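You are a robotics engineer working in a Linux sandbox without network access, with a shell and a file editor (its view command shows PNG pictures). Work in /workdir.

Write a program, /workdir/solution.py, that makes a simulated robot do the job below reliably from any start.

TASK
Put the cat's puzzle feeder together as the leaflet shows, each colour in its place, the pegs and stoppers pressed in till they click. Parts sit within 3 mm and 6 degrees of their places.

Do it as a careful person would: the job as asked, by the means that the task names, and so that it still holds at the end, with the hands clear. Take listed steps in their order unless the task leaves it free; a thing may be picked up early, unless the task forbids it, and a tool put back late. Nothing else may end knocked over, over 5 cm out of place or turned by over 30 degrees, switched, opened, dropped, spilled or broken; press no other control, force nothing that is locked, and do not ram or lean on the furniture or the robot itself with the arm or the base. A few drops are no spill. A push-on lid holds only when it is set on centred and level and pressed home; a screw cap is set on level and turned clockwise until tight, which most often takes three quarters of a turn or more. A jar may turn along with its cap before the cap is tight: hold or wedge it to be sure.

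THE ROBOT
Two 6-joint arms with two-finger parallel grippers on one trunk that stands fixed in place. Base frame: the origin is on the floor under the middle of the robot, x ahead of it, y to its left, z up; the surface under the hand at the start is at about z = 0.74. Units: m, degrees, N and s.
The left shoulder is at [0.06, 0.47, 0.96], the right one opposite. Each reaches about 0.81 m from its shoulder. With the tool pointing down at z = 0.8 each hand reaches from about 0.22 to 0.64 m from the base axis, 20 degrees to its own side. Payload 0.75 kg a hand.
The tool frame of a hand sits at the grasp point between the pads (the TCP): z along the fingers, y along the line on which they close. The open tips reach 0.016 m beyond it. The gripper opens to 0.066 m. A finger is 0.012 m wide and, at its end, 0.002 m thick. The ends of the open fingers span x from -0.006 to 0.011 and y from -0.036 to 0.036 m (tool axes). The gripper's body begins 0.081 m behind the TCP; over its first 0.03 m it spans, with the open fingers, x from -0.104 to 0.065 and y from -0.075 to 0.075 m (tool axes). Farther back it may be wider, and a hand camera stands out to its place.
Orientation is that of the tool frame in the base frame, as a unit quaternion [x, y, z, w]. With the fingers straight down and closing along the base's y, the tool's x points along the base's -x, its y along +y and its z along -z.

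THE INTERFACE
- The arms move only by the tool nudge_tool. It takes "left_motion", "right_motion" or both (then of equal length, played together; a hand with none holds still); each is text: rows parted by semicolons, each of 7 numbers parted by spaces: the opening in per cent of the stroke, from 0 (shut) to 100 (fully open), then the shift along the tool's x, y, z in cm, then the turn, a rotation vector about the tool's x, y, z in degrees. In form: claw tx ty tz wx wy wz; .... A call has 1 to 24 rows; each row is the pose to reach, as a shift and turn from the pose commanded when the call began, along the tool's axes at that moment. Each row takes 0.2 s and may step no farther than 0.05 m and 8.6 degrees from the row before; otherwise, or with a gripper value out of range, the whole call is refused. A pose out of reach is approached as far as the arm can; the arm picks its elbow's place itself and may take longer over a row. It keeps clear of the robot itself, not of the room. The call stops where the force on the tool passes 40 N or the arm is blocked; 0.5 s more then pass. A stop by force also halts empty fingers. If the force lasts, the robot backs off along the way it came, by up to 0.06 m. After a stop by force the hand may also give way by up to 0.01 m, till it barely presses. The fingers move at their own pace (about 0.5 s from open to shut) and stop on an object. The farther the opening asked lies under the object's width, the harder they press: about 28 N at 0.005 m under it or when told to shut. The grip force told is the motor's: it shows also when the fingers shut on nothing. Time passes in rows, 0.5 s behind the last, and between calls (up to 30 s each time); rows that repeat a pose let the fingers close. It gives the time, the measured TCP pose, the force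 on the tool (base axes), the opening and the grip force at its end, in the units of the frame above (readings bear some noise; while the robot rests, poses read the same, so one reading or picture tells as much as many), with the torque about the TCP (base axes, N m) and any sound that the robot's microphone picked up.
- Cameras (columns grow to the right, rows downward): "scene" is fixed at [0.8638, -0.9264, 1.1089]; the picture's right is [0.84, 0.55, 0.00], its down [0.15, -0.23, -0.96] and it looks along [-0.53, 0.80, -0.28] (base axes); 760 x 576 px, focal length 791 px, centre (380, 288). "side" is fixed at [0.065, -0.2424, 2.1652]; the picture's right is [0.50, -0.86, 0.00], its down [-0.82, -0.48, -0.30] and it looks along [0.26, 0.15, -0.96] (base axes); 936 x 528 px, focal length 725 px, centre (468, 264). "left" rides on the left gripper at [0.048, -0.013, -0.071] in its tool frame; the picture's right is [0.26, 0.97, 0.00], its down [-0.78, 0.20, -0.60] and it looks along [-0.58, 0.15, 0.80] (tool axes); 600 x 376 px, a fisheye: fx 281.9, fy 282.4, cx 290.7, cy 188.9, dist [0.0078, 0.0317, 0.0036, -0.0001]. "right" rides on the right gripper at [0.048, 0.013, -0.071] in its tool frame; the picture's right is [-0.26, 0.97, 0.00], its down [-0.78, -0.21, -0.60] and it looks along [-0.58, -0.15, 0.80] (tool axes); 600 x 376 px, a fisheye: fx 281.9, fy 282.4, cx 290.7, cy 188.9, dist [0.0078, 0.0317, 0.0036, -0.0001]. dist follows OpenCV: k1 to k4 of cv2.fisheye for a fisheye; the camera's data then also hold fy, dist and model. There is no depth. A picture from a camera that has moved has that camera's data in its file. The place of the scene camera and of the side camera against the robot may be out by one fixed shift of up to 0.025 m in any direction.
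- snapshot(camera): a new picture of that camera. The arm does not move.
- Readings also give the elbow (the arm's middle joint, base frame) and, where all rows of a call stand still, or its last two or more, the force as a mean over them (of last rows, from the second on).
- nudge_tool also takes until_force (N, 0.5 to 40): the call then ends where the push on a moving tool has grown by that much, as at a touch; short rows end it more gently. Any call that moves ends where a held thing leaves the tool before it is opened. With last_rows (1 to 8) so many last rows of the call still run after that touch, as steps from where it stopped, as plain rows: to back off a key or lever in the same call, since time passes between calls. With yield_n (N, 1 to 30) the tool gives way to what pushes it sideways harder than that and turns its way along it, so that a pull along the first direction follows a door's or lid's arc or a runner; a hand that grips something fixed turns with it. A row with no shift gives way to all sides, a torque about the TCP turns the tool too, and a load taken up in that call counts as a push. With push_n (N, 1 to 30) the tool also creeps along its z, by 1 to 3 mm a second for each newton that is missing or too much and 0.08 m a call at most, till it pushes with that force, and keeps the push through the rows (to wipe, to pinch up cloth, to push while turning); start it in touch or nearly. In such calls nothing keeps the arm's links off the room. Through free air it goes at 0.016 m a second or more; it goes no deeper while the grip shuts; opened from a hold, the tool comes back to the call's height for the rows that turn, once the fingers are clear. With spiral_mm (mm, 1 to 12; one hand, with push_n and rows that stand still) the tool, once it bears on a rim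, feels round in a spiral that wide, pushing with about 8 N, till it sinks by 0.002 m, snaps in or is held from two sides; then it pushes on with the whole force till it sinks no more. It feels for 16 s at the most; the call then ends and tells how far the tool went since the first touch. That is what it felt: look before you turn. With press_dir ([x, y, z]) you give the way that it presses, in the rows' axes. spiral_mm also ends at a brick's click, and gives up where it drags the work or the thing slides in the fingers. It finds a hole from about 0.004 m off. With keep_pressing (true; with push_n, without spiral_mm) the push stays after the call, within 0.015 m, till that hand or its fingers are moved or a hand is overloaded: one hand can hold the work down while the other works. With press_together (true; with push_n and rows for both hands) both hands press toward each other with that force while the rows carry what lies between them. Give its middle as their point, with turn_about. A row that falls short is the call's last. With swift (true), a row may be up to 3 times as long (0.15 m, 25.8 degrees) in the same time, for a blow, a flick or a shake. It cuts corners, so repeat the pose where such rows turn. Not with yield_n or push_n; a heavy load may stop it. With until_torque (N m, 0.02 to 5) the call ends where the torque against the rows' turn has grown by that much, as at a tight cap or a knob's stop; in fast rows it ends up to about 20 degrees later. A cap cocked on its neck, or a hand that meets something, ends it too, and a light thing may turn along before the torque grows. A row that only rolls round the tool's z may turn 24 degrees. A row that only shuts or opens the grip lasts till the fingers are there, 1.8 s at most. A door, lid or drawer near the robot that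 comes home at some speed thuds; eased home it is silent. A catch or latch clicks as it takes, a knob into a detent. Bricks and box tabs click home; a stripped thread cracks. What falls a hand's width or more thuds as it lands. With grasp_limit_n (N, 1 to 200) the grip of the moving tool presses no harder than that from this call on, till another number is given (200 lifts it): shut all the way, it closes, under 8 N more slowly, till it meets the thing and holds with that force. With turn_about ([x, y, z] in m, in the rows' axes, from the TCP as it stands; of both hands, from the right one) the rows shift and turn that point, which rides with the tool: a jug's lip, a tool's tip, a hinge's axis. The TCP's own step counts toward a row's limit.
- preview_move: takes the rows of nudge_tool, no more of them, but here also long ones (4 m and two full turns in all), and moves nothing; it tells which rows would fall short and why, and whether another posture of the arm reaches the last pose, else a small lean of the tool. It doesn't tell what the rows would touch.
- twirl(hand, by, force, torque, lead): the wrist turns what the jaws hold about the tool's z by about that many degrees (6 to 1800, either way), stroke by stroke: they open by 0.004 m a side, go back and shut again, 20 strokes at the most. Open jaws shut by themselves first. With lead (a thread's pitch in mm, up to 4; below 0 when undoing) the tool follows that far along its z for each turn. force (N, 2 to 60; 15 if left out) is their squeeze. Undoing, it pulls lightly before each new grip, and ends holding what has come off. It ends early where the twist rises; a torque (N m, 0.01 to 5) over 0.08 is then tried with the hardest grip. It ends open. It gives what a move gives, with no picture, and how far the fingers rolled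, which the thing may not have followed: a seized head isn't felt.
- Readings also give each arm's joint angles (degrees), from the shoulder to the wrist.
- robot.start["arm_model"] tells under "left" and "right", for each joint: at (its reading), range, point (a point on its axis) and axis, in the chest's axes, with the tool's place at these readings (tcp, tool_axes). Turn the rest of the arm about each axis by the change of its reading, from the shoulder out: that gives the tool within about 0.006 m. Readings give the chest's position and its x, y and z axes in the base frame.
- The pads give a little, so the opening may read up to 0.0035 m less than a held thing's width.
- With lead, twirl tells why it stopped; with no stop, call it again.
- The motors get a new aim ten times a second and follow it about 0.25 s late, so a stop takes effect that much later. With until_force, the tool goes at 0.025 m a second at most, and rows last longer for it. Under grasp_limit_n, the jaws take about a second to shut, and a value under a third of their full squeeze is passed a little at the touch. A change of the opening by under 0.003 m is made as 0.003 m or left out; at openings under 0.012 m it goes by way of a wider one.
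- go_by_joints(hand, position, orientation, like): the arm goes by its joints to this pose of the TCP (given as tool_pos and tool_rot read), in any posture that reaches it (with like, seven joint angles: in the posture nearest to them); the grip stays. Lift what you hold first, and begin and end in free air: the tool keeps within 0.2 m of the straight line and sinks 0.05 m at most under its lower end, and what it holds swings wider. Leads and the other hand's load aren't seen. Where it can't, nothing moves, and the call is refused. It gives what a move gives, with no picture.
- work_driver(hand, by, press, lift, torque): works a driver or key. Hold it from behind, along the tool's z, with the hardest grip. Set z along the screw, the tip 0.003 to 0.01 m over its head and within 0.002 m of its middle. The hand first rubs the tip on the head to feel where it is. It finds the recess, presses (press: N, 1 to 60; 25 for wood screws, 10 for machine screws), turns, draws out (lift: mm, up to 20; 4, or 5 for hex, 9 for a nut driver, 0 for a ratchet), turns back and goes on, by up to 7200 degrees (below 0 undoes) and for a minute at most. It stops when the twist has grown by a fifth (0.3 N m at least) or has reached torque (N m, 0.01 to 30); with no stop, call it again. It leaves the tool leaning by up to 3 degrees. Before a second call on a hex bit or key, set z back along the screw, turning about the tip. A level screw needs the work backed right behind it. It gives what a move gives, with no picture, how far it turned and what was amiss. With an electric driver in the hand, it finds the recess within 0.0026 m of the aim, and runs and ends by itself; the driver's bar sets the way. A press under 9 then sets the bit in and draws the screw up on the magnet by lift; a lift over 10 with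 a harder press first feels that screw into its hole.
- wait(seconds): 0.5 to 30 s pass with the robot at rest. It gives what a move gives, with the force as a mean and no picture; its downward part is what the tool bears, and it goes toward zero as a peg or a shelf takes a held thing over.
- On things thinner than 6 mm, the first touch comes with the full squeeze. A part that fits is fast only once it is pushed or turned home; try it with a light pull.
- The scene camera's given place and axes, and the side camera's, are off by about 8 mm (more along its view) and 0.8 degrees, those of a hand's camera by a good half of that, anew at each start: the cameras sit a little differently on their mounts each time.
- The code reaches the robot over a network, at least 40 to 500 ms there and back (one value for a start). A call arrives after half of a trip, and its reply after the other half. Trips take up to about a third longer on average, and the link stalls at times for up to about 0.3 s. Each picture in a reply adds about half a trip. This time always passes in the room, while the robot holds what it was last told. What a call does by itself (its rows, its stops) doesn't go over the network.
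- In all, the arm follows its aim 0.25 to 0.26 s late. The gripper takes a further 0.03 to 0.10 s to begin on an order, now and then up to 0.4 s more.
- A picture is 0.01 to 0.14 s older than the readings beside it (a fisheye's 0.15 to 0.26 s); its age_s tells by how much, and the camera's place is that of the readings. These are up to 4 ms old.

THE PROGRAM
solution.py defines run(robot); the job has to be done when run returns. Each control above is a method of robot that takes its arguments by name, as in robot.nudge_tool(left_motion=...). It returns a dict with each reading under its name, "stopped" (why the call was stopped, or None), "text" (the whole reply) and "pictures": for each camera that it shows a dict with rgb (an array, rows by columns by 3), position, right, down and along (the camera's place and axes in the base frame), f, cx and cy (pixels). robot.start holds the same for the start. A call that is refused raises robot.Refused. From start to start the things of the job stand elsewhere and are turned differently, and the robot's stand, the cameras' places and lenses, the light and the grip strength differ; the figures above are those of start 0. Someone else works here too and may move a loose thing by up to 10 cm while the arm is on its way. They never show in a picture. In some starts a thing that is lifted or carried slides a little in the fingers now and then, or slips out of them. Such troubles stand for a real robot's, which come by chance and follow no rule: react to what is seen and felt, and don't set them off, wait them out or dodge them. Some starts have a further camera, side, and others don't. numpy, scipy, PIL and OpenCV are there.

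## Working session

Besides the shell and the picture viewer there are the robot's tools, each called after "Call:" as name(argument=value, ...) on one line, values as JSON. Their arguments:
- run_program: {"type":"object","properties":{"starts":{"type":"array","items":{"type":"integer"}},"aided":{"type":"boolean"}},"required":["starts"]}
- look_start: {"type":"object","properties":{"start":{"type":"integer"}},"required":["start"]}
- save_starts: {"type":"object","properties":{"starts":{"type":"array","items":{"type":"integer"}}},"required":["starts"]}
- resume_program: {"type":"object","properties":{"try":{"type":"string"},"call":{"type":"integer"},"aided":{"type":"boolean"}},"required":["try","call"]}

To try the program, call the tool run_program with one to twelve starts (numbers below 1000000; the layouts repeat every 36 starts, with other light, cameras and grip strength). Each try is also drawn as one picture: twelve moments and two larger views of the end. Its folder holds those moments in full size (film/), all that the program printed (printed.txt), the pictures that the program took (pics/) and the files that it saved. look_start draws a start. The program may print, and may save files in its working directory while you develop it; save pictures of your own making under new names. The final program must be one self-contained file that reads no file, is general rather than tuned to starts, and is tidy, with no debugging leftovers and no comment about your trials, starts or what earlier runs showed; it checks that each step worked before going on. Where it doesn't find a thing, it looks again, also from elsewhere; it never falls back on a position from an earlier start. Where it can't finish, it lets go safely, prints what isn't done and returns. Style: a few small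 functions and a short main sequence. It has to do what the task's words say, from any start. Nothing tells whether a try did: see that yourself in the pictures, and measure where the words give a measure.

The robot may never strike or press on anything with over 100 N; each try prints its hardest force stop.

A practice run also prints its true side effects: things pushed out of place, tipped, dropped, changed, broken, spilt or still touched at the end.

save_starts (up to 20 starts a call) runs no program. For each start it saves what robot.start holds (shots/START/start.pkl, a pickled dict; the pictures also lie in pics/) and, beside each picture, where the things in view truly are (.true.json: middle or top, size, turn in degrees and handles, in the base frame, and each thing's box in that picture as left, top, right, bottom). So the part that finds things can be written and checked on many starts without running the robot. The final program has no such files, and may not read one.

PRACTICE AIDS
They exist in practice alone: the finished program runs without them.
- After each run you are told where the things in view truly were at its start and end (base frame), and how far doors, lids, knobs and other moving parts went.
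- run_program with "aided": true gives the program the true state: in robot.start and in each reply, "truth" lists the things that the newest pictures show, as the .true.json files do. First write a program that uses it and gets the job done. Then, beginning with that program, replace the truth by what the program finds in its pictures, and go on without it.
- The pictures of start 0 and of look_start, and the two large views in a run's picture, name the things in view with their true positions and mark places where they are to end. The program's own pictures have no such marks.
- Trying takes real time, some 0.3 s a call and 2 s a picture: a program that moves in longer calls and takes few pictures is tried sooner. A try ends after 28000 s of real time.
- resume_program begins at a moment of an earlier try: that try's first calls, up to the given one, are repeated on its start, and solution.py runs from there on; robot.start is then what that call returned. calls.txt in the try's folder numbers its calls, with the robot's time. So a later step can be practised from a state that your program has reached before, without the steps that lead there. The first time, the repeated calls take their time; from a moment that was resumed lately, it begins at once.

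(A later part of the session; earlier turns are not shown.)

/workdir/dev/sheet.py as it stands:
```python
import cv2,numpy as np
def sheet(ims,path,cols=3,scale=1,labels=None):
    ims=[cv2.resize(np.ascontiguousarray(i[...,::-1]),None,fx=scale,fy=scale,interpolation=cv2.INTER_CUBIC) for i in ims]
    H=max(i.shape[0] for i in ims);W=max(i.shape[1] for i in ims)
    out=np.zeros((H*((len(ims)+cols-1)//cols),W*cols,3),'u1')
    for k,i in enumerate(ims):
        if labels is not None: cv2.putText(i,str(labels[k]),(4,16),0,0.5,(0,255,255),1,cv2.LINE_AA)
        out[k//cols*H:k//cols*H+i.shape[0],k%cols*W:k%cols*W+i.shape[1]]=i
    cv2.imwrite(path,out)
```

```bash
cd /workdir; cat src/p8_work.py
```

```text
# ---------------------------------------------------------------- finding

SEARCH_ORDER = [KIT[i] for i in (0, 5, 1, 7, 8, 9, 3, 4, 6, 2)]


def zigzag(us, vs):
    return [(u, v) for i, u in enumerate(us) for v in vs[::(-1) ** i]]


SURVEYS = [(zigzag((-0.13, -0.38), (-0.14, -0.03, 0.08)) + zigzag((0.13, 0.38), (0.08, -0.03, -0.14)), 0.28, 90),
           (zigzag((-0.47, -0.27), (-0.12, 0.12)) + [(0, -0.14), (0, 0.14)] + zigzag((0.27, 0.47), (0.12, -0.12)), 0.22, 45),
           (zigzag((-0.52, -0.34, -0.16), (-0.08, 0.18)) + zigzag((0.16, 0.34, 0.52), (0.18, -0.08)), 0.22, 135)]


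def survey(cell, spots, distance, heading=90):
    """Looks at the spots in turn and adds the missing parts that show."""
    for spot in spots:
        view = cell.look_at(np.array([*spot[:2], 0]), distance, heading)
        cell.views = cell.views[-40:] + ([view] if view else [])
    for view in cell.views:
        cell.rig.register(view, cell.things())
    if not cell.parts:
        cell.find_leaflet()
        for arm in cell.arms:
            cell.balance(arm)
    cell.hints = []
    for kind in filter(cell.lacks, SEARCH_ORDER):
        cell.search(kind, cell.views)
        for view, paint in product(cell.views, kind.paints):
            view.maps.pop(paint, None)


def hunt(cell, enough):
    """Looks round the place where a part was lost and then, till there is enough, all over and closely at faint finds."""
    if cell.lost_at is not None:
        near, cell.lost_at = cell.lost_at, None
        survey(cell, [near - 0.03 * Y, near + 0.05 * Y], 0.24)
    for spots, distance, heading in SURVEYS:
        if not enough():
            survey(cell, spots, distance, heading)
        if cell.hints and not enough():
            survey(cell, cell.hints[:6], 0.17, 180 - heading)
    for part in [part for part in cell.parts if part.score < SURE]:
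        make_sure(cell, part)


def offset(kind, A, B):
    """How far apart (m) and how far turned (degrees) two poses of a part are, but for its symmetry."""
    turn = Rotation.from_matrix((inv(A) @ B @ kind.turns)[:, :3, :3]).magnitude().min()
    tilt = np.arccos(min(1, abs(A[:3, 2] @ B[:3, 2]) if len(kind.turns) > len(ROUND) else A[:3, 2] @ B[:3, 2]))
    return norm(carry(A, kind.shape.middle[None]) - carry(B, kind.shape.middle[None]))[0], (turn if kind.turns is HALF else tilt) / DEG


def within(kind, A, B, far, turned):
    return np.less(offset(kind, A, B), (far, turned)).all()


def laid_flat(cell, kind, T):
    """The pose in which a part would rest squarely on what is under it, if T is near to one."""
    homes = [home for home in cell.homes(kind) if within(kind, home, T, 0.003, 6)]
    ups = np.vstack([Z, -Z, X, -X, Y, -Y] if kind.turns is HALF else [Z, -Z, unit(T[2, :3] * [1, 1, 0])]) @ T[:3, :3].T
    lean, middle = np.cross(ups[ups[:, 2].argmax()], Z), shift(carry(T, kind.shape.middle[None])[0])
    flat = middle @ twist([0, 0, 0, *lean]) @ inv(middle) @ T
    rim = carry(flat, kind.shape.points)
    rise = homes[0][2, 3] - flat[2, 3] if homes else (cell.terrain()(rim) - rim[:, 2]).max()
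    return shift(rise * Z) @ flat if norm(lean) < 0.4 and abs(rise) < 0.004 else None


def recheck(cell, part, views):
    """The best fit of a resting part in fresh views, at its pose or at others near it."""
    kind = part.kind
    cell.parts.remove(part)
    best = cell.weigh(kind, part.pose, views, (2, 2, 1, 50, 50, 70), (3.5, 2.5, 1.5))
    if best.score < 0.75:
        masks = [cell.unexplained(view) for view in views]
        others = [cell.weigh(kind, T, views) for paint in kind.paints for T in cell.guesses(kind, paint, part.centre, views, masks, cell.terrain())]
        best = max([best] + cell.apart(others),
                   key=lambda one: (one.score + 0.08 * (one is best)) / (1 + spill(kind.paints[0], kind.shape, one.pose, views, masks)))
    flat = laid_flat(cell, kind, best.pose)
    if flat is not None:
        flat = cell.weigh(kind, flat, views, (1, 1, 0.08, 1.5, 1.5, 30), ())
        best = flat if flat.score > best.score - 0.08 else best
    cell.parts.append(part)
    return best


def make_sure(cell, part, view=None, least=LIKELY, leeway=(0.008, 20)):
    """Rechecks a part in this view and, if it shows faintly or elsewhere there, from two more sides.
    Returns whether it lies as expected. One that doesn't show is forgotten."""
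    def expected(find):
        return within(part.kind, part.pose, find.pose, *leeway)

    views, finds = [], [recheck(cell, part, [view])] if view else []
    if not (finds and finds[0].score > LIKELY and expected(finds[0])):
        views = [view for view in (cell.look_at(part.centre, 0.17, heading) for heading in (45, 135)) if view]
        finds += [recheck(cell, part, views)] if views else []
    best = max(finds, key=lambda one: one.score + 0.15 * (expected(one) and one.score > least), default=part)
    if best.score < min(least, part.least):
        forget(cell, part, views)
        raise Trouble(f"the {part.kind.name} isn't where it was")
    in_place, part.pose, part.score = expected(best), best.pose, SURE
    return in_place


def forget(cell, part, views=()):
    cell.parts.remove(part)
    cell.views, cell.lost_at = list(views), part.centre
    cell.blanks.append(part.centre)


# ---------------------------------------------------------------- handling

def check_hold(cell, arm, wary=False):
    """Measures how the held part lies in the fingers: near to how it was taken, unless it has plainly slid.
    A wary check, or a poor match of a long part, also tries whether it has sunk or swung far between them."""
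    def measure(T, sigma, blurs=(2.5, 1.5), trust=0.1):
        T, found = fit_pose(kind.shape, T, [bare], np.array(sigma) * 1e-3, tips, lambda _: fingers, blurs=blurs, gap=0.008, trust=trust)
        return found.share, inv(tool) @ T

    if arm.width < 0.002:
        raise Trouble(f"the {arm.held.kind.name} slipped out")
    view, kind, planes = cell.watch(arm), arm.held.kind, faces(FINGER[0]) @ shift(-arm.width / 2 * Y)
    bare, tool, fingers = View(view.picture, arm, False), view.pose @ inv(arm.mount), np.array([planes, planes * [1, -1, 1, 1]]) @ arm.mount
    bare.pose, tips, before, plane = view.pose, tool @ shift(TIP), tool @ arm.first_grip, SQUARE @ tool[:3, [0, 2, 1]].T
    near, arm.grip = measure(before, (0.7, 0.3, 0.7, 15, 20, 15))
    share, slid = measure(before, (3, 0.5, 3, 40, 150, 40), (6, 4, 2.5, 1.5), 0.02)
    if near < 0.7 and wary or near < 0.5 and kind.shape.radius > 0.035:
        swings = shift(0.002 * plane) @ (tips @ spin(1, np.arange(-45, 46, 3) * DEG) @ inv(tips) @ before)[:, None]
        sunk = shift(np.outer([0.004, 0.008, 0.012], tool[:3, [0, 2]] @ -tool[2, [0, 2]])) @ before
        far = [measure(T, (1.5, 0.3, 1.5, 15, 50, 15)) for T in (*sunk, *likeliest(kind.shape, kind.paints[0], swings, plane, [view], [view.clear]))]
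        share, slid = max([(share, slid)] + [one for one in far if one[0] > 0.65], key=lambda one: one[0])
    if share > max(near + 0.1, 0.65 if wary else 0.35):
        arm.grip = arm.first_grip = slid


def follow_part(part, before, tool):
    """The tool's pose for a part that turned out to lie a little otherwise; round parts don't turn it about their axis."""
    middle = shift(part.kind.shape.middle)
    step = untwist(inv(before @ middle) @ part.pose @ middle)
    step[5] *= part.kind.turns is HALF
    return before @ middle @ twist(step) @ inv(before @ middle) @ tool


def close_on(part, leg, tool):
    """Goes in from the stand-off and shuts the fingers. Returns whether they hold the part."""
    arm = leg.arm
    arm.creep(tool @ shift(-0.012 * Z))
    arm.step(tool)
    if norm(arm.tool()[:3, 3] - tool[:3, 3]) > 0.0075:
        part.barred.append(carry(tool, TIP[None])[0])
        arm.unless("something is in the fingers' way")
    arm.squeeze(0)
    arm.grip = arm.first_grip = shift(-(inv(arm.tool()) @ tool @ shift(TIP))[1, 3] * Y) @ inv(arm.tool()) @ part.pose
    if abs(arm.width + 0.001 - leg.grasp.width) < (0.007 if leg.grasp.rough else 0.003) and arm.width > 0.002:
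        return True
    arm.let_go(leg.opening)
    return False


def take(cell, part, leg):
    arm, before = leg.arm, part.pose
    stand_off = arm.joints(leg.tool @ shift(-BACK * Z))
    cell.use(arm)
    cell.travel(arm, stand_off, leg.opening)
    in_place = make_sure(cell, part, cell.watch(arm))
    tool = follow_part(part, before, leg.tool)
    if not in_place or gaps(tool[None], np.vstack(hand(leg.opening)), cell.obstacles(part)).min() < -0.0045:
        raise Trouble(f"the {part.kind.name} lies otherwise")
    cell.use(arm)
    if norm(arm.tool()[:3, 3] - arm.tool(stand_off)[:3, 3]) > 0.015:
        cell.travel(arm, stand_off, leg.opening)
        cell.watch(arm)
    if not close_on(part, leg, tool):
        forget(cell, part)
        raise Trouble(f"the fingers missed the {part.kind.name}")
    arm.held, cell.views = part, []
    arm.glide(shift(LIFT * Z) @ arm.tool())
    check_hold(cell, arm)


def pass_on(cell, part, first, second):
    giver, taker, kind = first.arm, second.arm, part.kind
    cell.travel(giver, giver.joints(first.offer))
    check_hold(cell, giver)
    hulls = np.vstack([cell.obstacles(part), giver.hulls() - BERTH / 2])
    air = Stop(part.pose).rate([taker], kind, [second.grasp], hulls)
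    if np.isinf(air.cost).all():
        raise Trouble(f"the {kind.name} can't be passed on")
    second = air.leg(0)
    cell.travel(taker, taker.joints(second.tool @ shift(-BACK * Z)), second.opening)
    view, before = cell.look(taker), part.pose
    part.pose = fit_pose(kind.shape, before, [view], np.array([2, 2, 2, 20, 20, 20]) * 1e-3, shift(part.centre),
                         lambda view: giver.hulls() @ view.pose, blurs=(5, 3.5, 2.5, 1.5), gap=0.008, trust=0.1)[0]
    if not close_on(part, second, follow_part(part, before, second.tool)):
        raise Trouble(f"the other hand missed the {kind.name}")
    taker.held = part
    giver.let_go(first.opening)
    cell.park(giver)
    check_hold(cell, taker)


class Placing:
    """Brings a held part to the best of the stops that its grip allows."""

    def __init__(self, cell, arm, stops):
        kind, hulls = arm.held.kind, cell.obstacles(arm.held)
        stops = [stop.rate([arm], kind, [Grasp(inv(arm.grip), arm.width + 0.002)], hulls) for stop in stops + last_resorts(cell, arm)]
        self.cell, self.arm, self.stop = cell, arm, min(stops, key=lambda stop: stop.cost.min() + stop.rest)
        if np.isinf(self.stop.cost).all():
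            raise Trouble(f"the {kind.name} can't be put down")
        self.leg, depth = self.stop.leg(0), kind.shape.corners @ self.stop.pose[2, :3]
        self.turn, self.foot = inv(self.stop.pose) @ self.leg.tool @ arm.grip, kind.shape.corners[depth < depth.min() + 0.0015].mean(0)
        self.foot = carry(inv(self.turn), self.foot[None])

    def target(self):
        return (self.stop.pose if self.stop.goal is None else self.cell.rig.base @ self.stop.goal) @ self.turn

    def tool(self, height):
        """The tool's pose with the part this high over its place."""
        return shift(height * Z) @ self.target() @ inv(self.arm.grip)

    def height(self):
        return (carry(self.arm.tool() @ self.arm.grip, self.foot) - carry(self.target(), self.foot))[0, 2]

    def is_in(self):
        return self.height() < 0.45 * self.stop.entry

    def press(self, height, forces, done, aside=np.eye(4)):
        """Presses ever harder till it is done. A push aims only a little lower, or the soft arm would swerve."""
        for force in forces:
            if not done():
                level = max(height, self.height() - 0.003) if force else height
                self.arm.step(aside @ self.tool(level), force, carry(self.arm.grip, self.foot)[0])

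    def enter(self, attempt):
        """Lines the part up and lowers it into its hole. Later attempts aim a little aside, or feel for the hole."""
        arm, entry = self.arm, self.stop.entry
        aside = shift(RNG.normal(size=3) * [1, 1, 0] * (0.0006 if attempt > 1 else 0))
        arm.creep(self.tool(entry + 0.009))
        check_hold(self.cell, arm, attempt > 1)
        arm.creep(aside @ self.tool(entry + 0.003))
        arm.step(aside @ self.tool(entry - 0.006))
        self.cell.rig.jolt(2e-4)
        if attempt > 1 and self.height() > entry + 0.004:
            raise Trouble(f"something is in the {arm.held.kind.name}'s way")
        if attempt in (3, 5, 7) and self.height() > entry - 0.003:
            arm.seek()
            self.cell.rig.jolt(0.0015)
        if self.height() < entry - arm.held.kind.lead:
            self.press(-0.001, (4, 8, 13) if arm.held.kind.clicks else (0, 6, 10), self.is_in)
        return self.is_in()

    def click(self):
        """Presses till it clicks, at need again a little to either side."""
        def done():
            return self.cell.link.latched or self.height() < -0.005

        for side in (0, 0.0012, -0.0012):
            aside = shift(side * self.target()[:3, 0])
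            if side and not done():
                self.arm.step(aside @ self.tool(0.006))
            self.press(0, (8, 13, 18, 24), done, aside)

    def lower(self):
        arm, kind, entry = self.arm, self.arm.held.kind, self.stop.entry
        self.cell.travel(arm, arm.joints(self.tool(entry + 0.025)))
        check_hold(self.cell, arm)
        if not entry:
            arm.creep(self.tool(0.008))
        elif not any(map(self.enter, range(8))):
            raise Trouble(f"the {kind.name} won't go in")
        if kind.clicks and self.stop.goal is not None:
            self.click()
        else:
            self.press(-0.001, (0, 3) if entry else (0,), lambda: self.height() < 0.0015)
        arm.anchor()


def push_home(cell, part, goal):
    """Presses a part in from above with the shut fingertips. Returns whether it has clicked."""
    top = (0, part.kind.shape.corners[:, 2].max(), 0)
    pokes = pinches(0, 0, STEEP, top) + pinches(0, 0, STEEP, top, turn=ACROSS)
    stop = Stop(cell.rig.base @ goal, part.kind.entry).rate(cell.arms, part.kind, pokes, cell.obstacles(part))
    if np.isfinite(stop.cost).any():
        leg = stop.leg(stop.cost.argmin())
        cell.use(leg.arm)
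        cell.travel(leg.arm, leg.arm.joints(shift(0.035 * Z) @ leg.tool), 0)
        cell.watch(leg.arm)
        leg.arm.creep(shift(0.012 * Z) @ leg.tool)
        for force in (0, 8, 14, 20, 26):
            if not cell.link.latched:
                leg.arm.step(leg.tool, force)
        leg.arm.glide(shift(LIFT * Z) @ leg.tool)
    return cell.link.latched


def put(cell, arm, stops):
    """Puts the held part at one of the stops and checks it there: by its click, or else by sight."""
    part, kind, link, placing = arm.held, arm.held.kind, cell.link, Placing(cell, arm, stops)
    goal, link.latched = placing.stop.goal, False
    try:
        placing.lower()
    except Trouble:
        if not (link.latched and placing.is_in()):
            raise
    part.pose, part.goal = placing.target(), goal if link.latched else None
    arm.let_go(placing.leg.opening)
    if goal is not None and link.latched:
        return
    leeway = (1, 180) if goal is None else (0.01, 10) if kind.clicks else np.array([0.0025, 5]) * (1 + 0.3 * min(part.fittings, 2))
    part.goal, part.fittings = None, part.fittings + (goal is not None)
    if make_sure(cell, part, cell.watch(arm), FAINT if placing.stop.entry else LIKELY, leeway) and goal is not None:
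        part.goal = goal if not kind.clicks or push_home(cell, part, goal) else None


def recover(cell):
    """After trouble: backs both hands off, finds a moved base again and puts down what is still held."""
    for arm in sorted(cell.arms, key=lambda arm: arm.held is not None):
        hulls, part = cell.obstacles(arm.held), arm.held
        if part and arm.width < 0.002:
            arm.held = None
            forget(cell, part)
        if arm.held and part.centre[2] < 0.13:
            arm.glide(shift(0.025 * Z) @ arm.tool())
        elif not arm.held and gaps(arm.tool()[None], np.vstack(hand(arm.width)), hulls).min() < 0.015:
            arm.let_go(max(arm.opening, arm.width + 0.008))
    if cell.stray:
        cell.find_base()
    for arm in cell.arms:
        if arm.held:
            check_hold(cell, arm, True)
            put(cell, arm, chart(cell, arm.held, arm.held.kind.goals[0], arm.held.kind.grasps, cell.obstacles(arm.held))[1:])


def move(cell, part, goal, doubt, aside=False):
    legs, stops = plan(cell, part, goal, doubt, aside)
    take(cell, part, legs[0])
    if legs[1:]:
        pass_on(cell, part, *legs)
    put(cell, legs[-1].arm, stops)


def persist(cell, action, done, tries=20):
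    """Repeats an action, with more doubt after each trouble, till it is done. Raises the last trouble if it never is."""
    trouble, troubles = None, 0
    for _ in range(tries):
        try:
            if trouble:
                recover(cell)
            trouble = None
            if not done():
                action(min(0.4 * troubles, 2))
        except Trouble as new:
            trouble, troubles = new, troubles + 1
        if done() and not trouble:
            return
    raise trouble or Trouble("it didn't stay in place")


# ---------------------------------------------------------------- the job

def take_stock(cell):
    """Finds the parts, and puts aside those that would be out of reach by the time of their step."""
    def stuck():
        return [part for part in cell.parts if trapped(cell, part)]

    def settled():
        return cell.parts and cell.lost_at is None and min(part.score for part in cell.parts) >= SURE and not stuck()

    def advance(doubt):
        hunt(cell, lambda: cell.parts and doubt > 0.5 or not any(map(cell.lacks, KIT)))
        for part in RNG.permutation(stuck())[:1]:
            move(cell, part, part.kind.goals[0], doubt, True)

    persist(cell, lambda _: cell.orient(), lambda: cell.leaflet is not None, 3)
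    with suppress(Trouble):
        persist(cell, advance, settled, 12)


def fit_part(cell, kind, goal):
    """Brings a part of the kind to the goal, at need by way of other stops."""
    def advance(doubt):
        hunt(cell, lambda: cell.loose(kind))
        if not cell.loose(kind):
            cell.search(kind, cell.views, FAINT + 0.05)
        if not cell.loose(kind):
            raise Trouble(f"no {kind.name} was found")
        move(cell, choose(cell, cell.loose(kind), goal, doubt), goal, doubt)
    persist(cell, advance, lambda: any(part.goal is goal for part in cell.parts))


def hardest_first(cell, goals):
    shoulders = carry(cell.rig.robot, np.array([[0.06, 0.47, 0.96], [0.06, -0.47, 0.96]]))
    return sorted(goals, key=lambda goal: -norm(shoulders - (cell.rig.base @ goal)[:3, 3]).min())


def assemble(cell):
    for kind in KIT:
        for goal in hardest_first(cell, kind.goals):
            fit_part(cell, kind, goal)


def inspect(cell):
    """Looks once more at the fences and the covers, which only rest in their places. One that has left it counts as loose."""
    for word in ("fence", "cover"):
        parts = [part for part in cell.parts if part.kind.name.endswith(word)]
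        view = cell.look_at(np.mean([part.centre for part in parts], 0), 0.19)
        for part in parts if view and not cell.stray else []:
            goal, part.goal = part.goal, None
            with suppress(Trouble):
                part.goal = goal if make_sure(cell, part, view, FAINT, (0.004, 12)) else None


def clear_hands(cell):
    """Puts down what is still held and takes both hands away."""
    with suppress(Trouble):
        recover(cell)
    for arm in cell.arms:
        with suppress(Trouble):
            cell.park(arm)


def run(robot):
    cell = Cell(robot)
    try:
        take_stock(cell)
        assemble(cell)
        inspect(cell)
        assemble(cell)
    except Trouble as trouble:
        fitted = [part.kind for part in cell.parts if part.goal is not None]
        print(f"Stopped: {trouble}. Not done:", ", ".join(kind.name for kind in KIT if fitted.count(kind) < len(kind.goals)))
    clear_hands(cell)
```

```bash
cd /workdir/dev; cat hooks.py; cat extra.py; cat rp.py; cat d13.py; cat mk.sh tr.sh sumr.sh; ls; ls ../runs | tail -50
```

```text
"Logging wrappers; patches the globals of solution.py."
import time, pickle, os, traceback, numpy as np, cv2, re
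np.set_printoptions(linewidth=200,precision=1,suppress=True)
class Out(BaseException): pass
class Spy:
    def __init__(s,robot): s.r=robot; s.start=robot.start; s.Refused=robot.Refused; s.f=open('log.pkl','wb'); s.n=0; s.last=robot.start; s.on=lambda *a:0; s.put('start',{},robot.start)
    def put(s,m,k,r):
        r=dict(r); r['pictures']={c:{a:b for a,b in p.items() if a!='rgb'} for c,p in r.get('pictures',{}).items()}
        pickle.dump((m,k,r),s.f); s.f.flush()
    def __getattr__(s,name):
        fn=getattr(s.r,name)
        def call(**k):
            r=fn(**k); s.n+=1; s.last=r; s.put(name,k,r); s.on(name,k,r); return r
        return call
def restore(G,c,path):
    d=pickle.load(open(path,'rb')); K=G['KIT']; c.rig.__dict__.update(d['rig']); c.leaflet=d['leaflet']; c.oriented=True
    c.parts=[G['Part'](K[i],T,None if g is None else K[i].goals[g],s) for i,T,g,s in d['parts']]
    for a,e in zip(c.arms,d['arms']):
        for k in ('mount','gains','opening','order','bias','grip'): setattr(a,k,e[k])
        a.first_grip=a.grip; a.held=None if e['held'] is None else c.parts[e['held']]
    return d
def install(G):
    F=open('trace.txt','w'); S={}; os.makedirs('v',exist_ok=True); inv,carry,untwist,shift=G['inv'],G['carry'],G['untwist'],G['shift']; MM=np.repeat([1e3,57.3],3)
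    def log(*a): print('%4d'%S['spy'].n,*a,file=F,flush=True)
    G['log']=log
    def safe(f,*a,**k):
        try: return f(*a,**k)
        except Exception: log('HOOK',traceback.format_exc()[-300:])
    def wrap(owner,name,before=None,after=None):
        old=owner.get(name) if isinstance(owner,dict) else getattr(owner,name,None)
        if old is None: return print('no hook',name)
        def new(*a,**k):
            t=safe(before,*a,**k) if before else None
            r=old(*a,**k)
            if after: safe(after,r,t,*a,**k)
            return r
        owner.__setitem__(name,new) if isinstance(owner,dict) else setattr(owner,name,new)
    def shot(tag,view,items):
        im=cv2.resize(view.rgb,None,fx=2,fy=2,interpolation=cv2.INTER_CUBIC); cell=S['cell']
        for shape,T,col,gap in [(G['BASE'],cell.rig.base,(0,255,255),.02),(G['MAT'],np.eye(4),(0,255,0),.03)]+[(a,b,(255,0,255),.012) for a,b in items]:
            C=inv(view.pose)@T
            for u in view.project(carry(C,view.outline(shape,C,gap)[0])): cv2.circle(im,tuple(int(x) for x in ((u+.5)*2-.5)*16),14,col,-1,cv2.LINE_AA,4)
        cv2.imwrite('v/%04d_%s.jpg'%(S['spy'].n,tag),im[...,::-1])
    def on(name,k,r):
        if time.time()-S['t']>G.get('LIMIT',3000) or os.path.exists('/tmp/stop') or os.path.exists('stop'): raise Out()
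        extra=[l for l in r['text'].split('\n') if not re.match(r'(time_s|left_|right_|chest|left joints allow|right joints allow|stops so far)',l) and l.strip()]
        if extra and name!='snapshot': log('   TEXT',' | '.join(extra)[:300])
    def lean(T): return '%.0f'%(np.degrees(np.arccos(-T[2,2]))*(1 if T[2,0]<0 else -1))
    def save(tag):
        c=S['cell']; K=G['KIT']
        pickle.dump(dict(n=S['spy'].n,rig=c.rig.__dict__,leaflet=c.leaflet,parts=[(K.index(p.kind),p.pose,None if p.goal is None else [g is p.goal for g in p.kind.goals].index(True),p.score) for p in c.parts],
            readings={k:v for k,v in c.link.readings.items() if k!='pictures'},
            arms=[dict(mount=a.mount,gains=a.gains,opening=a.opening,order=a.order,bias=a.bias,grip=a.grip,q=a.q,width=a.width,held=c.parts.index(a.held) if a.held else None) for a in c.arms]),open('v/%04d_%s.pkl'%(S['spy'].n,tag),'wb'))
    Cell,Arm,Rig,Placing=G['Cell'],G['Arm'],G['Rig'],G['Placing']
    def born(r,t,c,robot):
        S.update(cell=c)
        if G.get('RESUME'): S['spy'].n=restore(G,c,G['RESUME'])['n']
    wrap(Cell,'__init__',after=born)
    def complain(s,t):
        Exception.__init__(s,t)
        if 'no way there' in t: return log('   (refused)')
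        log('TROUBLE',t); S['T'].append('%d:%s'%(S['spy'].n,str(t)[:28]))
    G['Trouble'].__init__=complain
    wrap(G,'fit',before=lambda *a,**k:0,after=lambda r,*a,**k:S.update(fits=(S.get('fits',[])+[r])[-14:]))
    def looked(v,t,c,a):
        f=S['fits'][-1]; S.update(view=v,reg=f); d=(c.rig.state[:3]-t)*[1e3,1e3,57.3]
        if c.stray or f.share<.6 or abs(d).max()>.7: log('   look',f.hits,f.counts,'STRAY'*c.stray,'base moved',d)
        if c.stray: shot('stray',v,[])
    wrap(Cell,'look',before=lambda c,a:c.rig.state[:3].copy(),after=looked)
    wrap(Cell,'find_base',before=lambda c:log('find_base'))
    wrap(G,'survey',after=lambda r,t,c,*a:log('survey',len(c.views),' '.join('%s%d'%(p.kind.name[:2],100*p.score) for p in c.parts if p.goal is None),'missing',[k.name for k in G['KIT'] if c.lacks(k)],'hints',len(c.hints)))
    wrap(G,'fit_part',before=lambda c,k,g:not any(p.goal is g for p in c.parts) and (log('=====',k.name,g[:3,3]*1e3),S.update(n0=S['spy'].n)),after=lambda r,t,c,k,g:t and (log('DONE',k.name,S['spy'].n-S['n0']),S['R'].append(k.name[:2])))
    wrap(G,'inspect',before=lambda c:log('INSPECT'),after=lambda r,t,c:S['R'].append('ok' if sum(p.goal is not None for p in c.parts)==20 else 'REDO'))
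    wrap(G,'plan',before=lambda *a:save('plan'),after=lambda r,t,c,p,g,doubt,*a:log('plan',p.kind.name,p.centre*1e3,'up',p.pose[2,:3],' > '.join('%s%s w%.0f o%.0f lean %s c%.1f'%(l.arm.name,'*'*l.grasp.rough,l.grasp.width*1e3,l.opening*1e3,lean(l.tool),l.grasp.cost) for l in r[0]),'doubt %.1f'%doubt,a))
    wrap(G,'recheck',before=lambda c,p,v:p.pose,after=lambda b,T,c,p,views:(log('  recheck %.2f'%b.score,np.array(G['offset'](p.kind,T,b.pose))*[1e3,1]),shot('check',views[-1],[(p.kind.shape,b.pose)])))
    wrap(G,'close_on',after=lambda r,t,p,l,tool:r and log('  closed w%.1f'%(l.arm.width*1e3),'miss',untwist(inv(tool)@l.arm.tool())*MM))
    wrap(Arm,'let_go',before=lambda a,o:(S.pop('ins',0),log('  let_go w%.1f'%(a.width*1e3))))
    def grip(r,old,c,a,*_):
        at=shift(G['TIP']); k=[i for i,x in enumerate(S['fits']) if x is S['reg']][-1]; f=S['fits'][k+1]; w=max(S['fits'][k+2:],key=lambda x:x.share); v=S['view']
        log('  grip %d/%d w%.1f'%(f.hits.sum(),f.counts.sum(),a.width*1e3),untwist(inv(at)@a.grip@inv(old)@at)*MM,'slid %.2f reg %d/%d'%(w.share-f.share,S['reg'].hits.sum(),S['reg'].counts.sum())); shot('grip',v,[(a.held.kind.shape,v.pose@inv(a.mount)@a.grip)])
    wrap(G,'check_hold',before=lambda c,a,*_:a.grip,after=grip)
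    wrap(Placing,'__init__',after=lambda r,t,p,c,a,stops:(S.update(ins=p),log('  place','GOAL' if p.stop.goal is not None else 'rack' if p.stop.entry else 'last' if p.stop.rest>150 else 'spot',p.target()[:3,3]*1e3,'cost %.1f rest %.1f lean %s q'%(p.stop.cost.min(),p.stop.rest,lean(p.tool(0))),(a.joints(p.tool(0))*57.3).round())))
    def sent(r,t,a,*x,**k):
        p=S.get('ins')
        if p and p.arm is a and a.held:
            d=(carry(a.tool()@a.grip,p.foot)-carry(p.target(),p.foot))[0]-[0,0,p.stop.entry]
            log('     at',d*1e3,untwist(a.tool()@inv(p.tool(0)))[3:]*57.3,'F',np.array(S['spy'].last[a.name+'_contact_force']).round())
    wrap(Arm,'go',after=sent); wrap(Arm,'anchor',after=sent)
    wrap(Arm,'seek',before=lambda a:log('   seek'))
    wrap(G,'push_home',before=lambda *a:log('  push_home'))
    wrap(G,'recover',before=lambda *a:(S.pop('ins',0),log('  recover')))
    oldfp=G['fit_pose']
    def fit_pose(shape,T,views,*a,**k):
        r=oldfp(shape,T,views,*a,**k)
        if k.get('trust')==0.1 and k.get('blurs')[0]==5: safe(lambda:(log('  passed %d/%d'%(r[1].hits.sum(),r[1].counts.sum()),r[1].x*MM),shot('pass',views[0],[(shape,r[0])])))
        return r
    G['fit_pose']=fit_pose
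    def routed(path,t,c,a,start,end):
        sp=np.vstack(G['hand'](a.width)); h=np.vstack([c.obstacles(a.held),c.other(a).hulls()])
        if a.held: sp=np.vstack([sp,np.c_[carry(a.grip,a.held.kind.shape.samples),np.zeros(40)]])
        P=[start]+path; Q=np.vstack([np.linspace(u,v,6) for u,v in zip(P,P[1:])]); g=G['gaps'](a.tool(Q),sp,h).min(1)
        if g.min()<.004: log('   ROUTE gap %.1f at %d/%d ends %.1f %.1f'%(g.min()*1e3,g.argmin(),len(g),g[0]*1e3,g[-1]*1e3))
    wrap(Cell,'route',after=routed)
    real=G['run']
    def run(robot):
        S.update(spy=Spy(robot),T=[],R=[],t=time.time()); S['spy'].on=on; t=time.time()
        try: real(S['spy'])
        except Out: print('OUT')
        except Exception: log(traceback.format_exc()); print('CRASH',traceback.format_exc()[-300:])
        safe(save,'end'); line=' '.join(S['R'])+' | calls %d troubles %d real %.0f cpu %.0f MB %d'%(S['spy'].n,len(S['T']),time.time()-t,time.process_time(),__import__('resource').getrusage(0).ru_maxrss>>10); print(line); log('END',line)
    return run
LIMIT=4500
"Helpers to revisit a logged run."
from tools import *
import pickle, hooks, core
class Dead:
    def __init__(s,start): s.start=start
class Run:
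    def __init__(s,name):
        s.dir=glob.glob('/workdir/runs/'+name)[0]; s.L=load(s.dir+'/log.pkl'); s.saves=sorted(glob.glob(s.dir+'/v/*.pkl'))
        s.snaps=[n for n,(m,k,r) in enumerate(s.L) if m=='snapshot']; s.files=sorted(f for f in glob.glob(s.dir+'/pics/*.png') if not f.split('/')[-1].startswith('000'))
        s.files.sort(key=lambda f:int(f.split('/')[-1].split('_')[0]))
    def picture(s,n):
        m,k,r=s.L[n]; p=dict(r['pictures'][k['camera']]); f=s.files[s.snaps.index(n)]; assert k['camera'] in f; p['rgb']=cv2.imread(f)[...,::-1].copy(); return p
    def readings(s,n):
        r={}
        for m,k,x in s.L[max(0,n-6):n+1]: r.update(x)
        return r
    def cell(s,n,after=False):
        F=[f for f in s.saves if int(f.split('/')[-1][:4])<=n] or s.saves[:1]
        c=Cell(Dead(s.L[0][2])); hooks.restore(core.__dict__,c,s.saves[min(len(F),len(s.saves)-1)] if after else F[-1]); c.link.readings=s.readings(n); return c
    def view(s,c,n):
        c.link.readings=s.readings(n); arm=[a for a in c.arms if a.name==s.L[n][1]['camera']][0]; return View(s.picture(n),arm)
from rp import *
ims=[];lab=[]
for name,ns in (('023_start418',(599,868,871,874)),('023_start431',(577,726))):
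    R=Run(name)
    for n in ns:
        n=[k for k in R.snaps if k<=n][-1]; c=R.cell(n,True); v=R.view(c,n); c.rig.register(v,c.things()); T=c.rig.base@KIT[5].goals[2]
        im=draw(v,[(FENCE,T)],3,.012); u=v.project(carry(inv(v.pose)@T,FENCE.middle[None]))[0]; ims.append(cv2.getRectSubPix(im,(600,500),tuple(u*3))); lab.append('%s %d'%(name[-3:],n))
sheet(ims,'/workdir/pics/a.png',3,labels=lab)
cd /workdir; cat src/p*.py > dev/core.py
[ "$1" = sol ] && cat dev/core.py $2 dev/hook.py > solution.py
true
# tr.sh RUN from to : compact trace
awk -v a=$2 -v b=$3 '$1>=a && $1<=b' /workdir/runs/$1/trace.txt | sed -E 's/ +/ /g; s/\[ /[/g; s/\. / /g; s/\.\]/]/g; s/-0 /0 /g' | cut -c1-${4:-130}
# sumr.sh RUN : steps and troubles in one line each
grep "TROUBLE\|DONE\|find_base\|STRAY\|CRASH\|HOOK\|INSPECT\|TEXT" /workdir/runs/$1/trace.txt | grep -v "heard: snap" | sed -E 's/ +/ /g; s/TROUBLE/T/; s/DONE /+/; s/the //g' | cut -c1-${2:-60} | tr '\n' ';'; echo
D.pkl
D2.pkl
__pycache__
a1.py
a2.py
a3.py
a4.py
a5.py
a6.py
a7.py
a8.py
a9.py
all.txt
b1.py
b2.py
b3.py
ba.py
body.pkl
c1.py
c2.py
c3.py
c4.py
c5.py
cal.pkl
core.py
core014.py
core016.py
core018.py
crop.py
d1.py
d10.py
d11.py
d12.py
d13.py
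d14.py
d2.py
d3.py
d4.py
d5.py
d6.py
d7.py
d8.py
d9.py
det.sh
dry.py
e.py
exp1.py
extra.py
fake.py
gs.py
hook.py
hooks.py
ins.py
keep
kin.py
mk.sh
o1.txt
o2.txt
pl.sh
probe10.py
probe11.py
probe6.py
probe7.py
probe8.py
probe9.py
rp.py
s1.py
s2.py
s3.py
s4.py
s5.py
s6.py
s7.py
s8.py
s9.py
sheet.py
show.py
spy.py
src014
src016
src018
src019
src020
src022
src023
stoppers.pkl
sub.py
sumr.sh
sv.py
t1.py
t2.py
t3.py
t4.py
t5.py
t6.py
t7.py
t8.py
t9.py
tools.py
tr.sh
u1.py
u2.py
u3.py
u4.py
u5.py
u6.py
u7.py
u8.py
u9.py
v1.py
v2.py
v3.py
vis.py
w1.py
w2.py
w3.py
w4.py
w5.py
w6.py
w7.py
w8.py
x1.py
x2.py
x3.py
x4.py
x5.py
x6.py
x7.py
y1.py
y2.py
y3.py
y4.py
z1.py
z2.py
z3.py
z4.py
z5.py
z6.py
z7.py
z8.py
019_start292
019_start294
019_start295
019_start297
019_start298
019_start299
019_start300
019_start301
019_start302
019_start305
020_start306
020_start307
020_start309
020_start311
020_start313
020_start314
020_start315
020_start317
020_start319
020_start338
021_start325
021_start329
021_start339
021_start344
021_start348
021_start352
021_start356
021_start357
021_start358
021_start359
022_start360
022_start362
022_start363
022_start368
022_start374
022_start375
022_start376
022_start382
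022_start390
022_start395
023_start397
023_start398
023_start401
023_start410
023_start411
023_start412
023_start416
023_start418
023_start424
023_start431
```

```bash
cd /workdir/dev; cat tools.py | head -60; cat dry.py; cat sub.py; cat show.py; sh tr.sh 023_start424 150 290 140
```

```text
from core import *
from spy import load
from sheet import sheet
import time, json, glob, sys
np.set_printoptions(linewidth=200,precision=2,suppress=True)
def draw(v,items,scale=1.5,gap=.012):
    im=cv2.resize(v.rgb,None,fx=scale,fy=scale,interpolation=cv2.INTER_CUBIC)
    for shape,T,*col in items:
        C=inv(v.pose)@T
        for u in v.project(carry(C,v.outline(shape,C,gap)[0])):
            cv2.circle(im,tuple(int(x) for x in ((u+.5)*scale-.5)*16),13,col[0] if col else (255,0,255),-1,cv2.LINE_AA,4)
    return im
def truth(st):
    T={}
    for f in glob.glob(f'/workdir/shots/{st%36}/pics/*.true.json'):
        for t in json.load(open(f))['things']: T[(t['name'],tuple(t['centre']))]=t
    return list(T.values())
"Dry run of the executor with a perfect robot and no vision: python dry.py 006_start37"
import sys,os,pickle,glob,time,numpy as np
import core; from core import *
import hooks
from spy import load
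name=sys.argv[1]; os.makedirs('/tmp/dry/'+name,exist_ok=True); os.chdir('/tmp/dry/'+name)
old=pickle.load(open(f'/tmp/cell_{name}.pkl','rb')); L=load(f'/workdir/runs/{name}/log.pkl')
class Mock:
    class Refused(Exception): pass
    def __init__(s):
        s.start=L[0][2]; s.r={k:v for k,v in s.start.items() if k!='pictures'}; s.cmd={}; s.want=0.0; s.time=0; s.snap=False
    def out(s,text=''): return dict(s.r,text=text,stopped=None,pictures=s.start['pictures'])
    def put(s,h,T):
        side=1 if h=='left' else -1; s.cmd[h]=T; o=solve_arm(side,T); arm=[a for a in CELL[0].arms if a.name==h][0]
        lo,hi=(o+(o-arm.order_for(o,w*np.ones(6))) for w in (1,-1)); q=np.clip(arm.q,np.minimum(lo,hi),np.maximum(lo,hi))
        T=links(side,q)[1]; s.r[h+'_tool_pos']=T[:3,3]; s.r[h+'_tool_rot']=Rotation.from_matrix(T[:3,:3]).as_quat()
    def go_by_joints(s,hand,position,orientation,like):
        s.put(hand,pose(Rotation.from_quat(orientation).as_matrix(),position)); t,s.snap=s.snap,False; return s.out('heard: snap' if t else '')
    def wait(s,seconds): return s.out()
    def snapshot(s,camera): return s.out()
    def nudge_tool(s,left_motion=None,right_motion=None,**k):
        h='left' if left_motion else 'right'; R=np.array([r.split() for r in (left_motion or right_motion).split(';')],float)
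        P=twist(np.vstack([np.zeros(6),R[:,1:]/np.repeat([100,1/DEG],3)])); d=untwist(inv(P[:-1])@P[1:])
        if len(R)>24 or norm(d[:,:3]).max()>.05 or norm(d[:,3:]).max()>8.6*DEG: raise s.Refused('step')
        s.put(h,s.cmd[h]@P[-1]); s.r[h+'_grip_width']=R[-1,0]*STROKE/100 if R[-1,0]>0 else s.want
        return s.out()
def convert(rig,d):
    rig.robot=d['robot']; s=d['state']; rig.state[:3]=s[18:]
    for side,sl in ((1,slice(0,9)),(-1,slice(9,18))):
        st,jo,_,_=Rig.errors(side,rig.state); st[:3]=s[sl][6:]; jo[:]=s[sl][:6]
CELL=[]; M=Mock()
def orient(c):
    CELL.append(c); convert(c.rig,old.rig.__dict__); c.leaflet=old.leaflet; c.oriented=True
    for a,b in zip(c.arms,old.arms): a.mount=b.mount; a.anchor()
    c.parts=[Part(KIT[i],T,score=s) for i,T,s in pickle.load(open(f'/tmp/parts_{name}.pkl','rb'))]
Cell.orient=orient
F=Fit(np.zeros(21),np.eye(21),np.array([100.,100]),np.array([100.,100]))
core.fit=lambda *a,**k:replace(F)
Rig.register=lambda s,v,b:bool(core.fit())
core.fit_pose=lambda shape,T,*a,**k:(T,core.fit() and Fit(np.zeros(6),0,F.hits,F.counts))
core.hunt=lambda c,e:[setattr(p,'score',SURE) for p in c.parts]
Cell.lacks=lambda c,k:0
core.inspect=lambda c:0
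core.recheck=lambda c,p,v:Part(p.kind,p.pose,score=.9)
oc=core.close_on
def close_on(part,leg,tool): M.want=leg.grasp.width-.001; return oc(part,leg,tool)
core.close_on=close_on
op=Placing.press
def press(p,height,forces,done,*a): M.snap=len(forces)>3 and not done(); op(p,height,forces,done,*a)
Placing.press=press
of=core.fit_part
core.fit_part=lambda c,k,g:of(c,k,g) if c.loose(k) else None
hooks.install(core.__dict__)(M)
def sub(f,*pairs):
    s=open('/workdir/src/'+f).read()
    for a,b in zip(pairs[::2],pairs[1::2]):
        assert s.count(a)==1,(f,a,s.count(a))
        s=s.replace(a,b)
    open('/workdir/src/'+f,'w').write(s)
def between(f,a,b,new):
    s=open('/workdir/src/'+f).read(); i=s.index(a); j=s.index(b,i) if b else len(s)
    open('/workdir/src/'+f,'w').write(s[:i]+new+s[j:])
P1,P2,P3,P4,P5,P6,P7,P8='p1_geometry.py p2_models.py p3_vision.py p4_arm.py p5_plan.py p6_cell.py p7_route.py p8_work.py'.split()
"show.py run cols crop n... : sheet of the hook's pictures (first at or after call n); crop f=full, c=centre"
import sys,glob,cv2,numpy as np
from sheet import sheet
run,cols,crop=sys.argv[1],int(sys.argv[2]),sys.argv[3]; ims=[]; lab=[]
for a in sys.argv[4:]:
    if ':' in a: run,a=a.split(':')
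    F=sorted(glob.glob(glob.glob(f'/workdir/runs/{run}')[0]+'/v/*.jpg')); f=[f for f in F if int(f.split('/')[-1][:4])>=int(a)][0]
    im=cv2.imread(f)[...,::-1]; lab.append(f.split('/')[-1][:-4])
    ims.append(cv2.resize(im,(600,376),interpolation=cv2.INTER_AREA) if crop=='f' else im[90:690,330:830] if crop=='c' else cv2.resize(im[90:690,330:830],None,fx=.6,fy=.6,interpolation=cv2.INTER_AREA))
sheet(ims,'/workdir/pics/a.png',cols,labels=lab)
 153 closed w12.9 miss [-0.2 -0.2 0.6 0.1 0.2 -0.3]
 155 grip 16/122 w12.9 [-2.8 0 3.6 0 -2 0.2] slid 0.72 reg 106/130
 155 place spot [80.1 20.1 32.9] cost 1.0 rest 3.7 lean -42 q [59 57 58 -22 25 -149]
 158 grip 103/115 w12.9 [0.1 0.1 -0.1 0.2 0 0.1] slid 0.01 reg 280/294
 160 at [-0.8 -0.6 5.8] [-0.2 0.4 -0.1] F [-5 8 5]
 162 at [-0.5 0.9 0.2] [0.2 -0.1 0.2] F [-1 2 5]
 164 at [0.2 0.6 0.7] [0.3 -0.2 0.2] F [4 -5 -0]
 164 let_go w12.9
 167 recheck 0.82 [1.1 179.1]
 167 plan post [50.7 -10 32.1] up [-0.1 1 0 ] right w14 o30 lean 41 c0.1 doubt 0.0 (False,)
 171 recheck 0.29 [1.6 5 ]
 176 recheck 0.52 [1.3 5 ]
 183 closed w12.9 miss [1.3 0.4 1.2 0 0.5 0 ]
 185 grip 63/143 w12.9 [-0.1 -0.1 -0.1 0.1 0 0 ] slid 0.15 reg 255/292
 185 place GOAL [109.6 118.6 8 ] cost 0.7 rest 0.0 lean -51 q [15 48 78 62 53 72]
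 188 grip 73/142 w12.9 [0.3 0 0.3 0.1 0 -0.2] slid 0.11 reg 271/287
 190 at [1.3 -0.4 6.7] [0.2 -0.3 0.2] F [-13 -3 4]
 191 grip 78/144 w12.9 [0 0 0 -0.1 -0.1 -0.1] slid -0.02 reg 281/290
 193 at [-0.1 -0.6 0.9] [-0.2 0 0.2] F [-10 -2 4]
 195 at [-1.2 1.1 0.6] [0.3 0.6 0.1] F [-2 -2 9]
 197 at [0.9 -0.7 6.4] [-0.3 -0.2 0.1] F [14 3 -7]
 198 grip 77/144 w12.9 [0 0 0 0 0 0] slid -0.00 reg 285/293
 200 at [0.4 -0.1 2.5] [0.1 0 0 ] F [-3 -2 3]
 202 at [0.4 0.4 -6.2] [0.2 -0.3 -0.1] F [-12 -3 4]
 204 at [0.2 0.8 -13.2] [0.2 0 0.2] F [-12 -4 6]
 206 at [0.1 0.7 -13.1] [0.2 0 0.3] F [4 1 0]
 206 let_go w12.9
 209 recheck 0.59 [0.2 1.1]
 209 DONE post 64
 209 ===== post [-15 60 8]
 209 plan post [-364.2 25.3 40.9] up [0 0 1] left w14 o30 lean 50 c0.1 doubt 0.0 (False,)
 212 recheck 0.65 [2 4.8]
 217 closed w12.9 miss [-0.7 -0.5 0.4 0 -0.1 -0.4]
 219 grip 61/127 w12.9 [-3.6 0.1 1.1 0.1 -6.4 0.2] slid 0.42 reg 101/116
 219 place spot [80.1 20.1 32.9] cost 2.0 rest 3.8 lean -46 q [59 57 62 -32 19 -138]
 222 grip 114/119 w12.9 [0.1 0 -0.1 0.1 0.2 0.1] slid 0.00 reg 303/314
 224 at [-0.8 -0.6 6.4] [-0.1 0.3 0.3] F [-5 9 4]
 226 at [-0.3 0.1 -0.2] [0 0.1 0.2] F [-6 11 6]
 228 at [0.2 -0.2 -0.2] [0 0 0.1] F [3 -6 -2]
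 228 let_go w12.9
 231 recheck 0.85 [1.5 179.5]
 231 plan post [50.9 -10.3 31.8] up [-0.1 1 0 ] right w14 o30 lean 36 c0.1 doubt 0.0 (False,)
 235 recheck 0.36 [3 5.5]
 240 recheck 0.67 [1.6 5.1]
 247 closed w12.9 miss [0.5 -0.6 -0.7 0.2 0.2 -0.3]
 249 grip 69/143 w12.9 [-1.5 -0.1 0.1 0.4 0.1 -0.2] slid 0.12 reg 247/277
 249 place GOAL [100.2 -1.3 8 ] cost 2.2 rest 0.0 lean -55 q [20 35 111 85 47 46]
 252 grip 92/145 w12.9 [0.6 0 0.3 -0.1 -0.4 -0.4] slid -0.03 reg 284/296
 254 at [0.4 1.3 9.5] [0.5 -0.2 0 ] F [0 2 3]
 255 grip 89/145 w12.9 [-0.7 0.1 0.2 0.3 0.6 0.2] slid 0.06 reg 313/317
 257 at [1.2 0.9 2.7] [0.1 -0.2 -0.1] F [-8 -4 4]
 259 at [0.2 2.2 -1.7] [0.6 0.1 -0.3] F [-9 -6 10]
 261 at [1.3 0.5 7.1] [-0.1 -0.4 0 ] F [6 2 -7]
 262 grip 87/145 w12.9 [0 0 0 0.1 -0.1 0 ] slid 0.04 reg 312/316
 264 at [0.4 0.3 2.7] [0 -0.2 -0.1] F [1 1 4]
 266 at [0.4 0.4 -5.5] [0.1 -0.1 0.1] F [-8 -3 5]
 268 at [0.3 0.4 -14.8] [0 -0.1 -0.1] F [-8 -3 6]
 270 at [0.3 0.5 -14.9] [0.2 -0.1 -0.2] F [-2 0 1]
 270 let_go w12.9
 273 recheck 0.57 [1.3 1.5]
 273 DONE post 64
 273 ===== drum [-75 60 72]
 273 plan drum [-195.8 -111.7 19.3] up [1 -0.1 0 ] right w38 o46 lean 25 c0.0 doubt 0.0 (False,)
 275 recheck 0.75 [2.5 1.2]
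 280 closed w36.4 miss [0 0.9 0.6 -0.1 -0.1 0 ]
 282 grip 89/164 w36.4 [-0.2 0.1 1 0.3 -1.1 -0.1] slid 0.11 reg 85/102
 282 place GOAL [104.8 58.7 72 ] cost 0.3 rest 0.0 lean 10 q [35 39 77 -5 55 44]
 284 grip 136/163 w36.4 [0.4 0 -0.3 0 0 0 ] slid 0.02 reg 240/251
 286 at [0.6 -0.6 8.2] [-0.2 0.1 -0.2] F [1 -1 4]
 287 grip 138/162 w36.4 [0 0 0 0 0 -0] slid -0.00 reg 225/229
 289 at [0.5 -0.6 2.7] [0 0 -0.2] F [2 0 4]
```

```bash
cd /workdir/dev; python show.py 023_start424 3 f 167 171 176 185 209 231; cd /workdir/runs; grep -h "recheck" 0{19,20,21,22,23}_*/trace.txt | awk '{gsub(/[\[\]]/," "); if ($5>150) print}' | wc -l; grep "recheck" 0{19,20,21,22,23}_*/trace.txt | awk '{gsub(/[\[\]]/," "); if ($6>120) print}'
```

```text
17
019_start292/trace.txt: 208   recheck 0.74   11.1 177.9 
019_start292/trace.txt: 210   recheck 0.69    5.4 174.1 
019_start292/trace.txt: 501   recheck 0.32   16.7 152.  
019_start292/trace.txt: 506   recheck 0.31   19.3 128.4 
019_start298/trace.txt:  46   recheck 0.93   11.5 144.9 
020_start313/trace.txt: 189   recheck 0.63    2.8 151.2 
020_start313/trace.txt: 241   recheck 0.63    4.3 150.4 
020_start319/trace.txt: 386   recheck 0.64    2.8 152.  
020_start319/trace.txt: 389   recheck 0.50    6.9 152.  
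020_start338/trace.txt:  54   recheck 0.61   13. 166. 
021_start348/trace.txt:  44   recheck 0.69   11.4 168.  
022_start363/trace.txt: 207   recheck 0.71    4.  173.4 
022_start395/trace.txt: 307   recheck 0.42   20.8 169.4 
022_start395/trace.txt: 637   recheck 0.84    4.  178.6 
022_start395/trace.txt: 642   recheck 0.62    4.9 178.6 
023_start411/trace.txt: 102   recheck 0.59   11.3 163.  
023_start418/trace.txt: 281   recheck 0.18   20.5 158.7 
023_start424/trace.txt: 167   recheck 0.82    1.1 179.1 
023_start424/trace.txt: 231   recheck 0.85    1.5 179.5 
```

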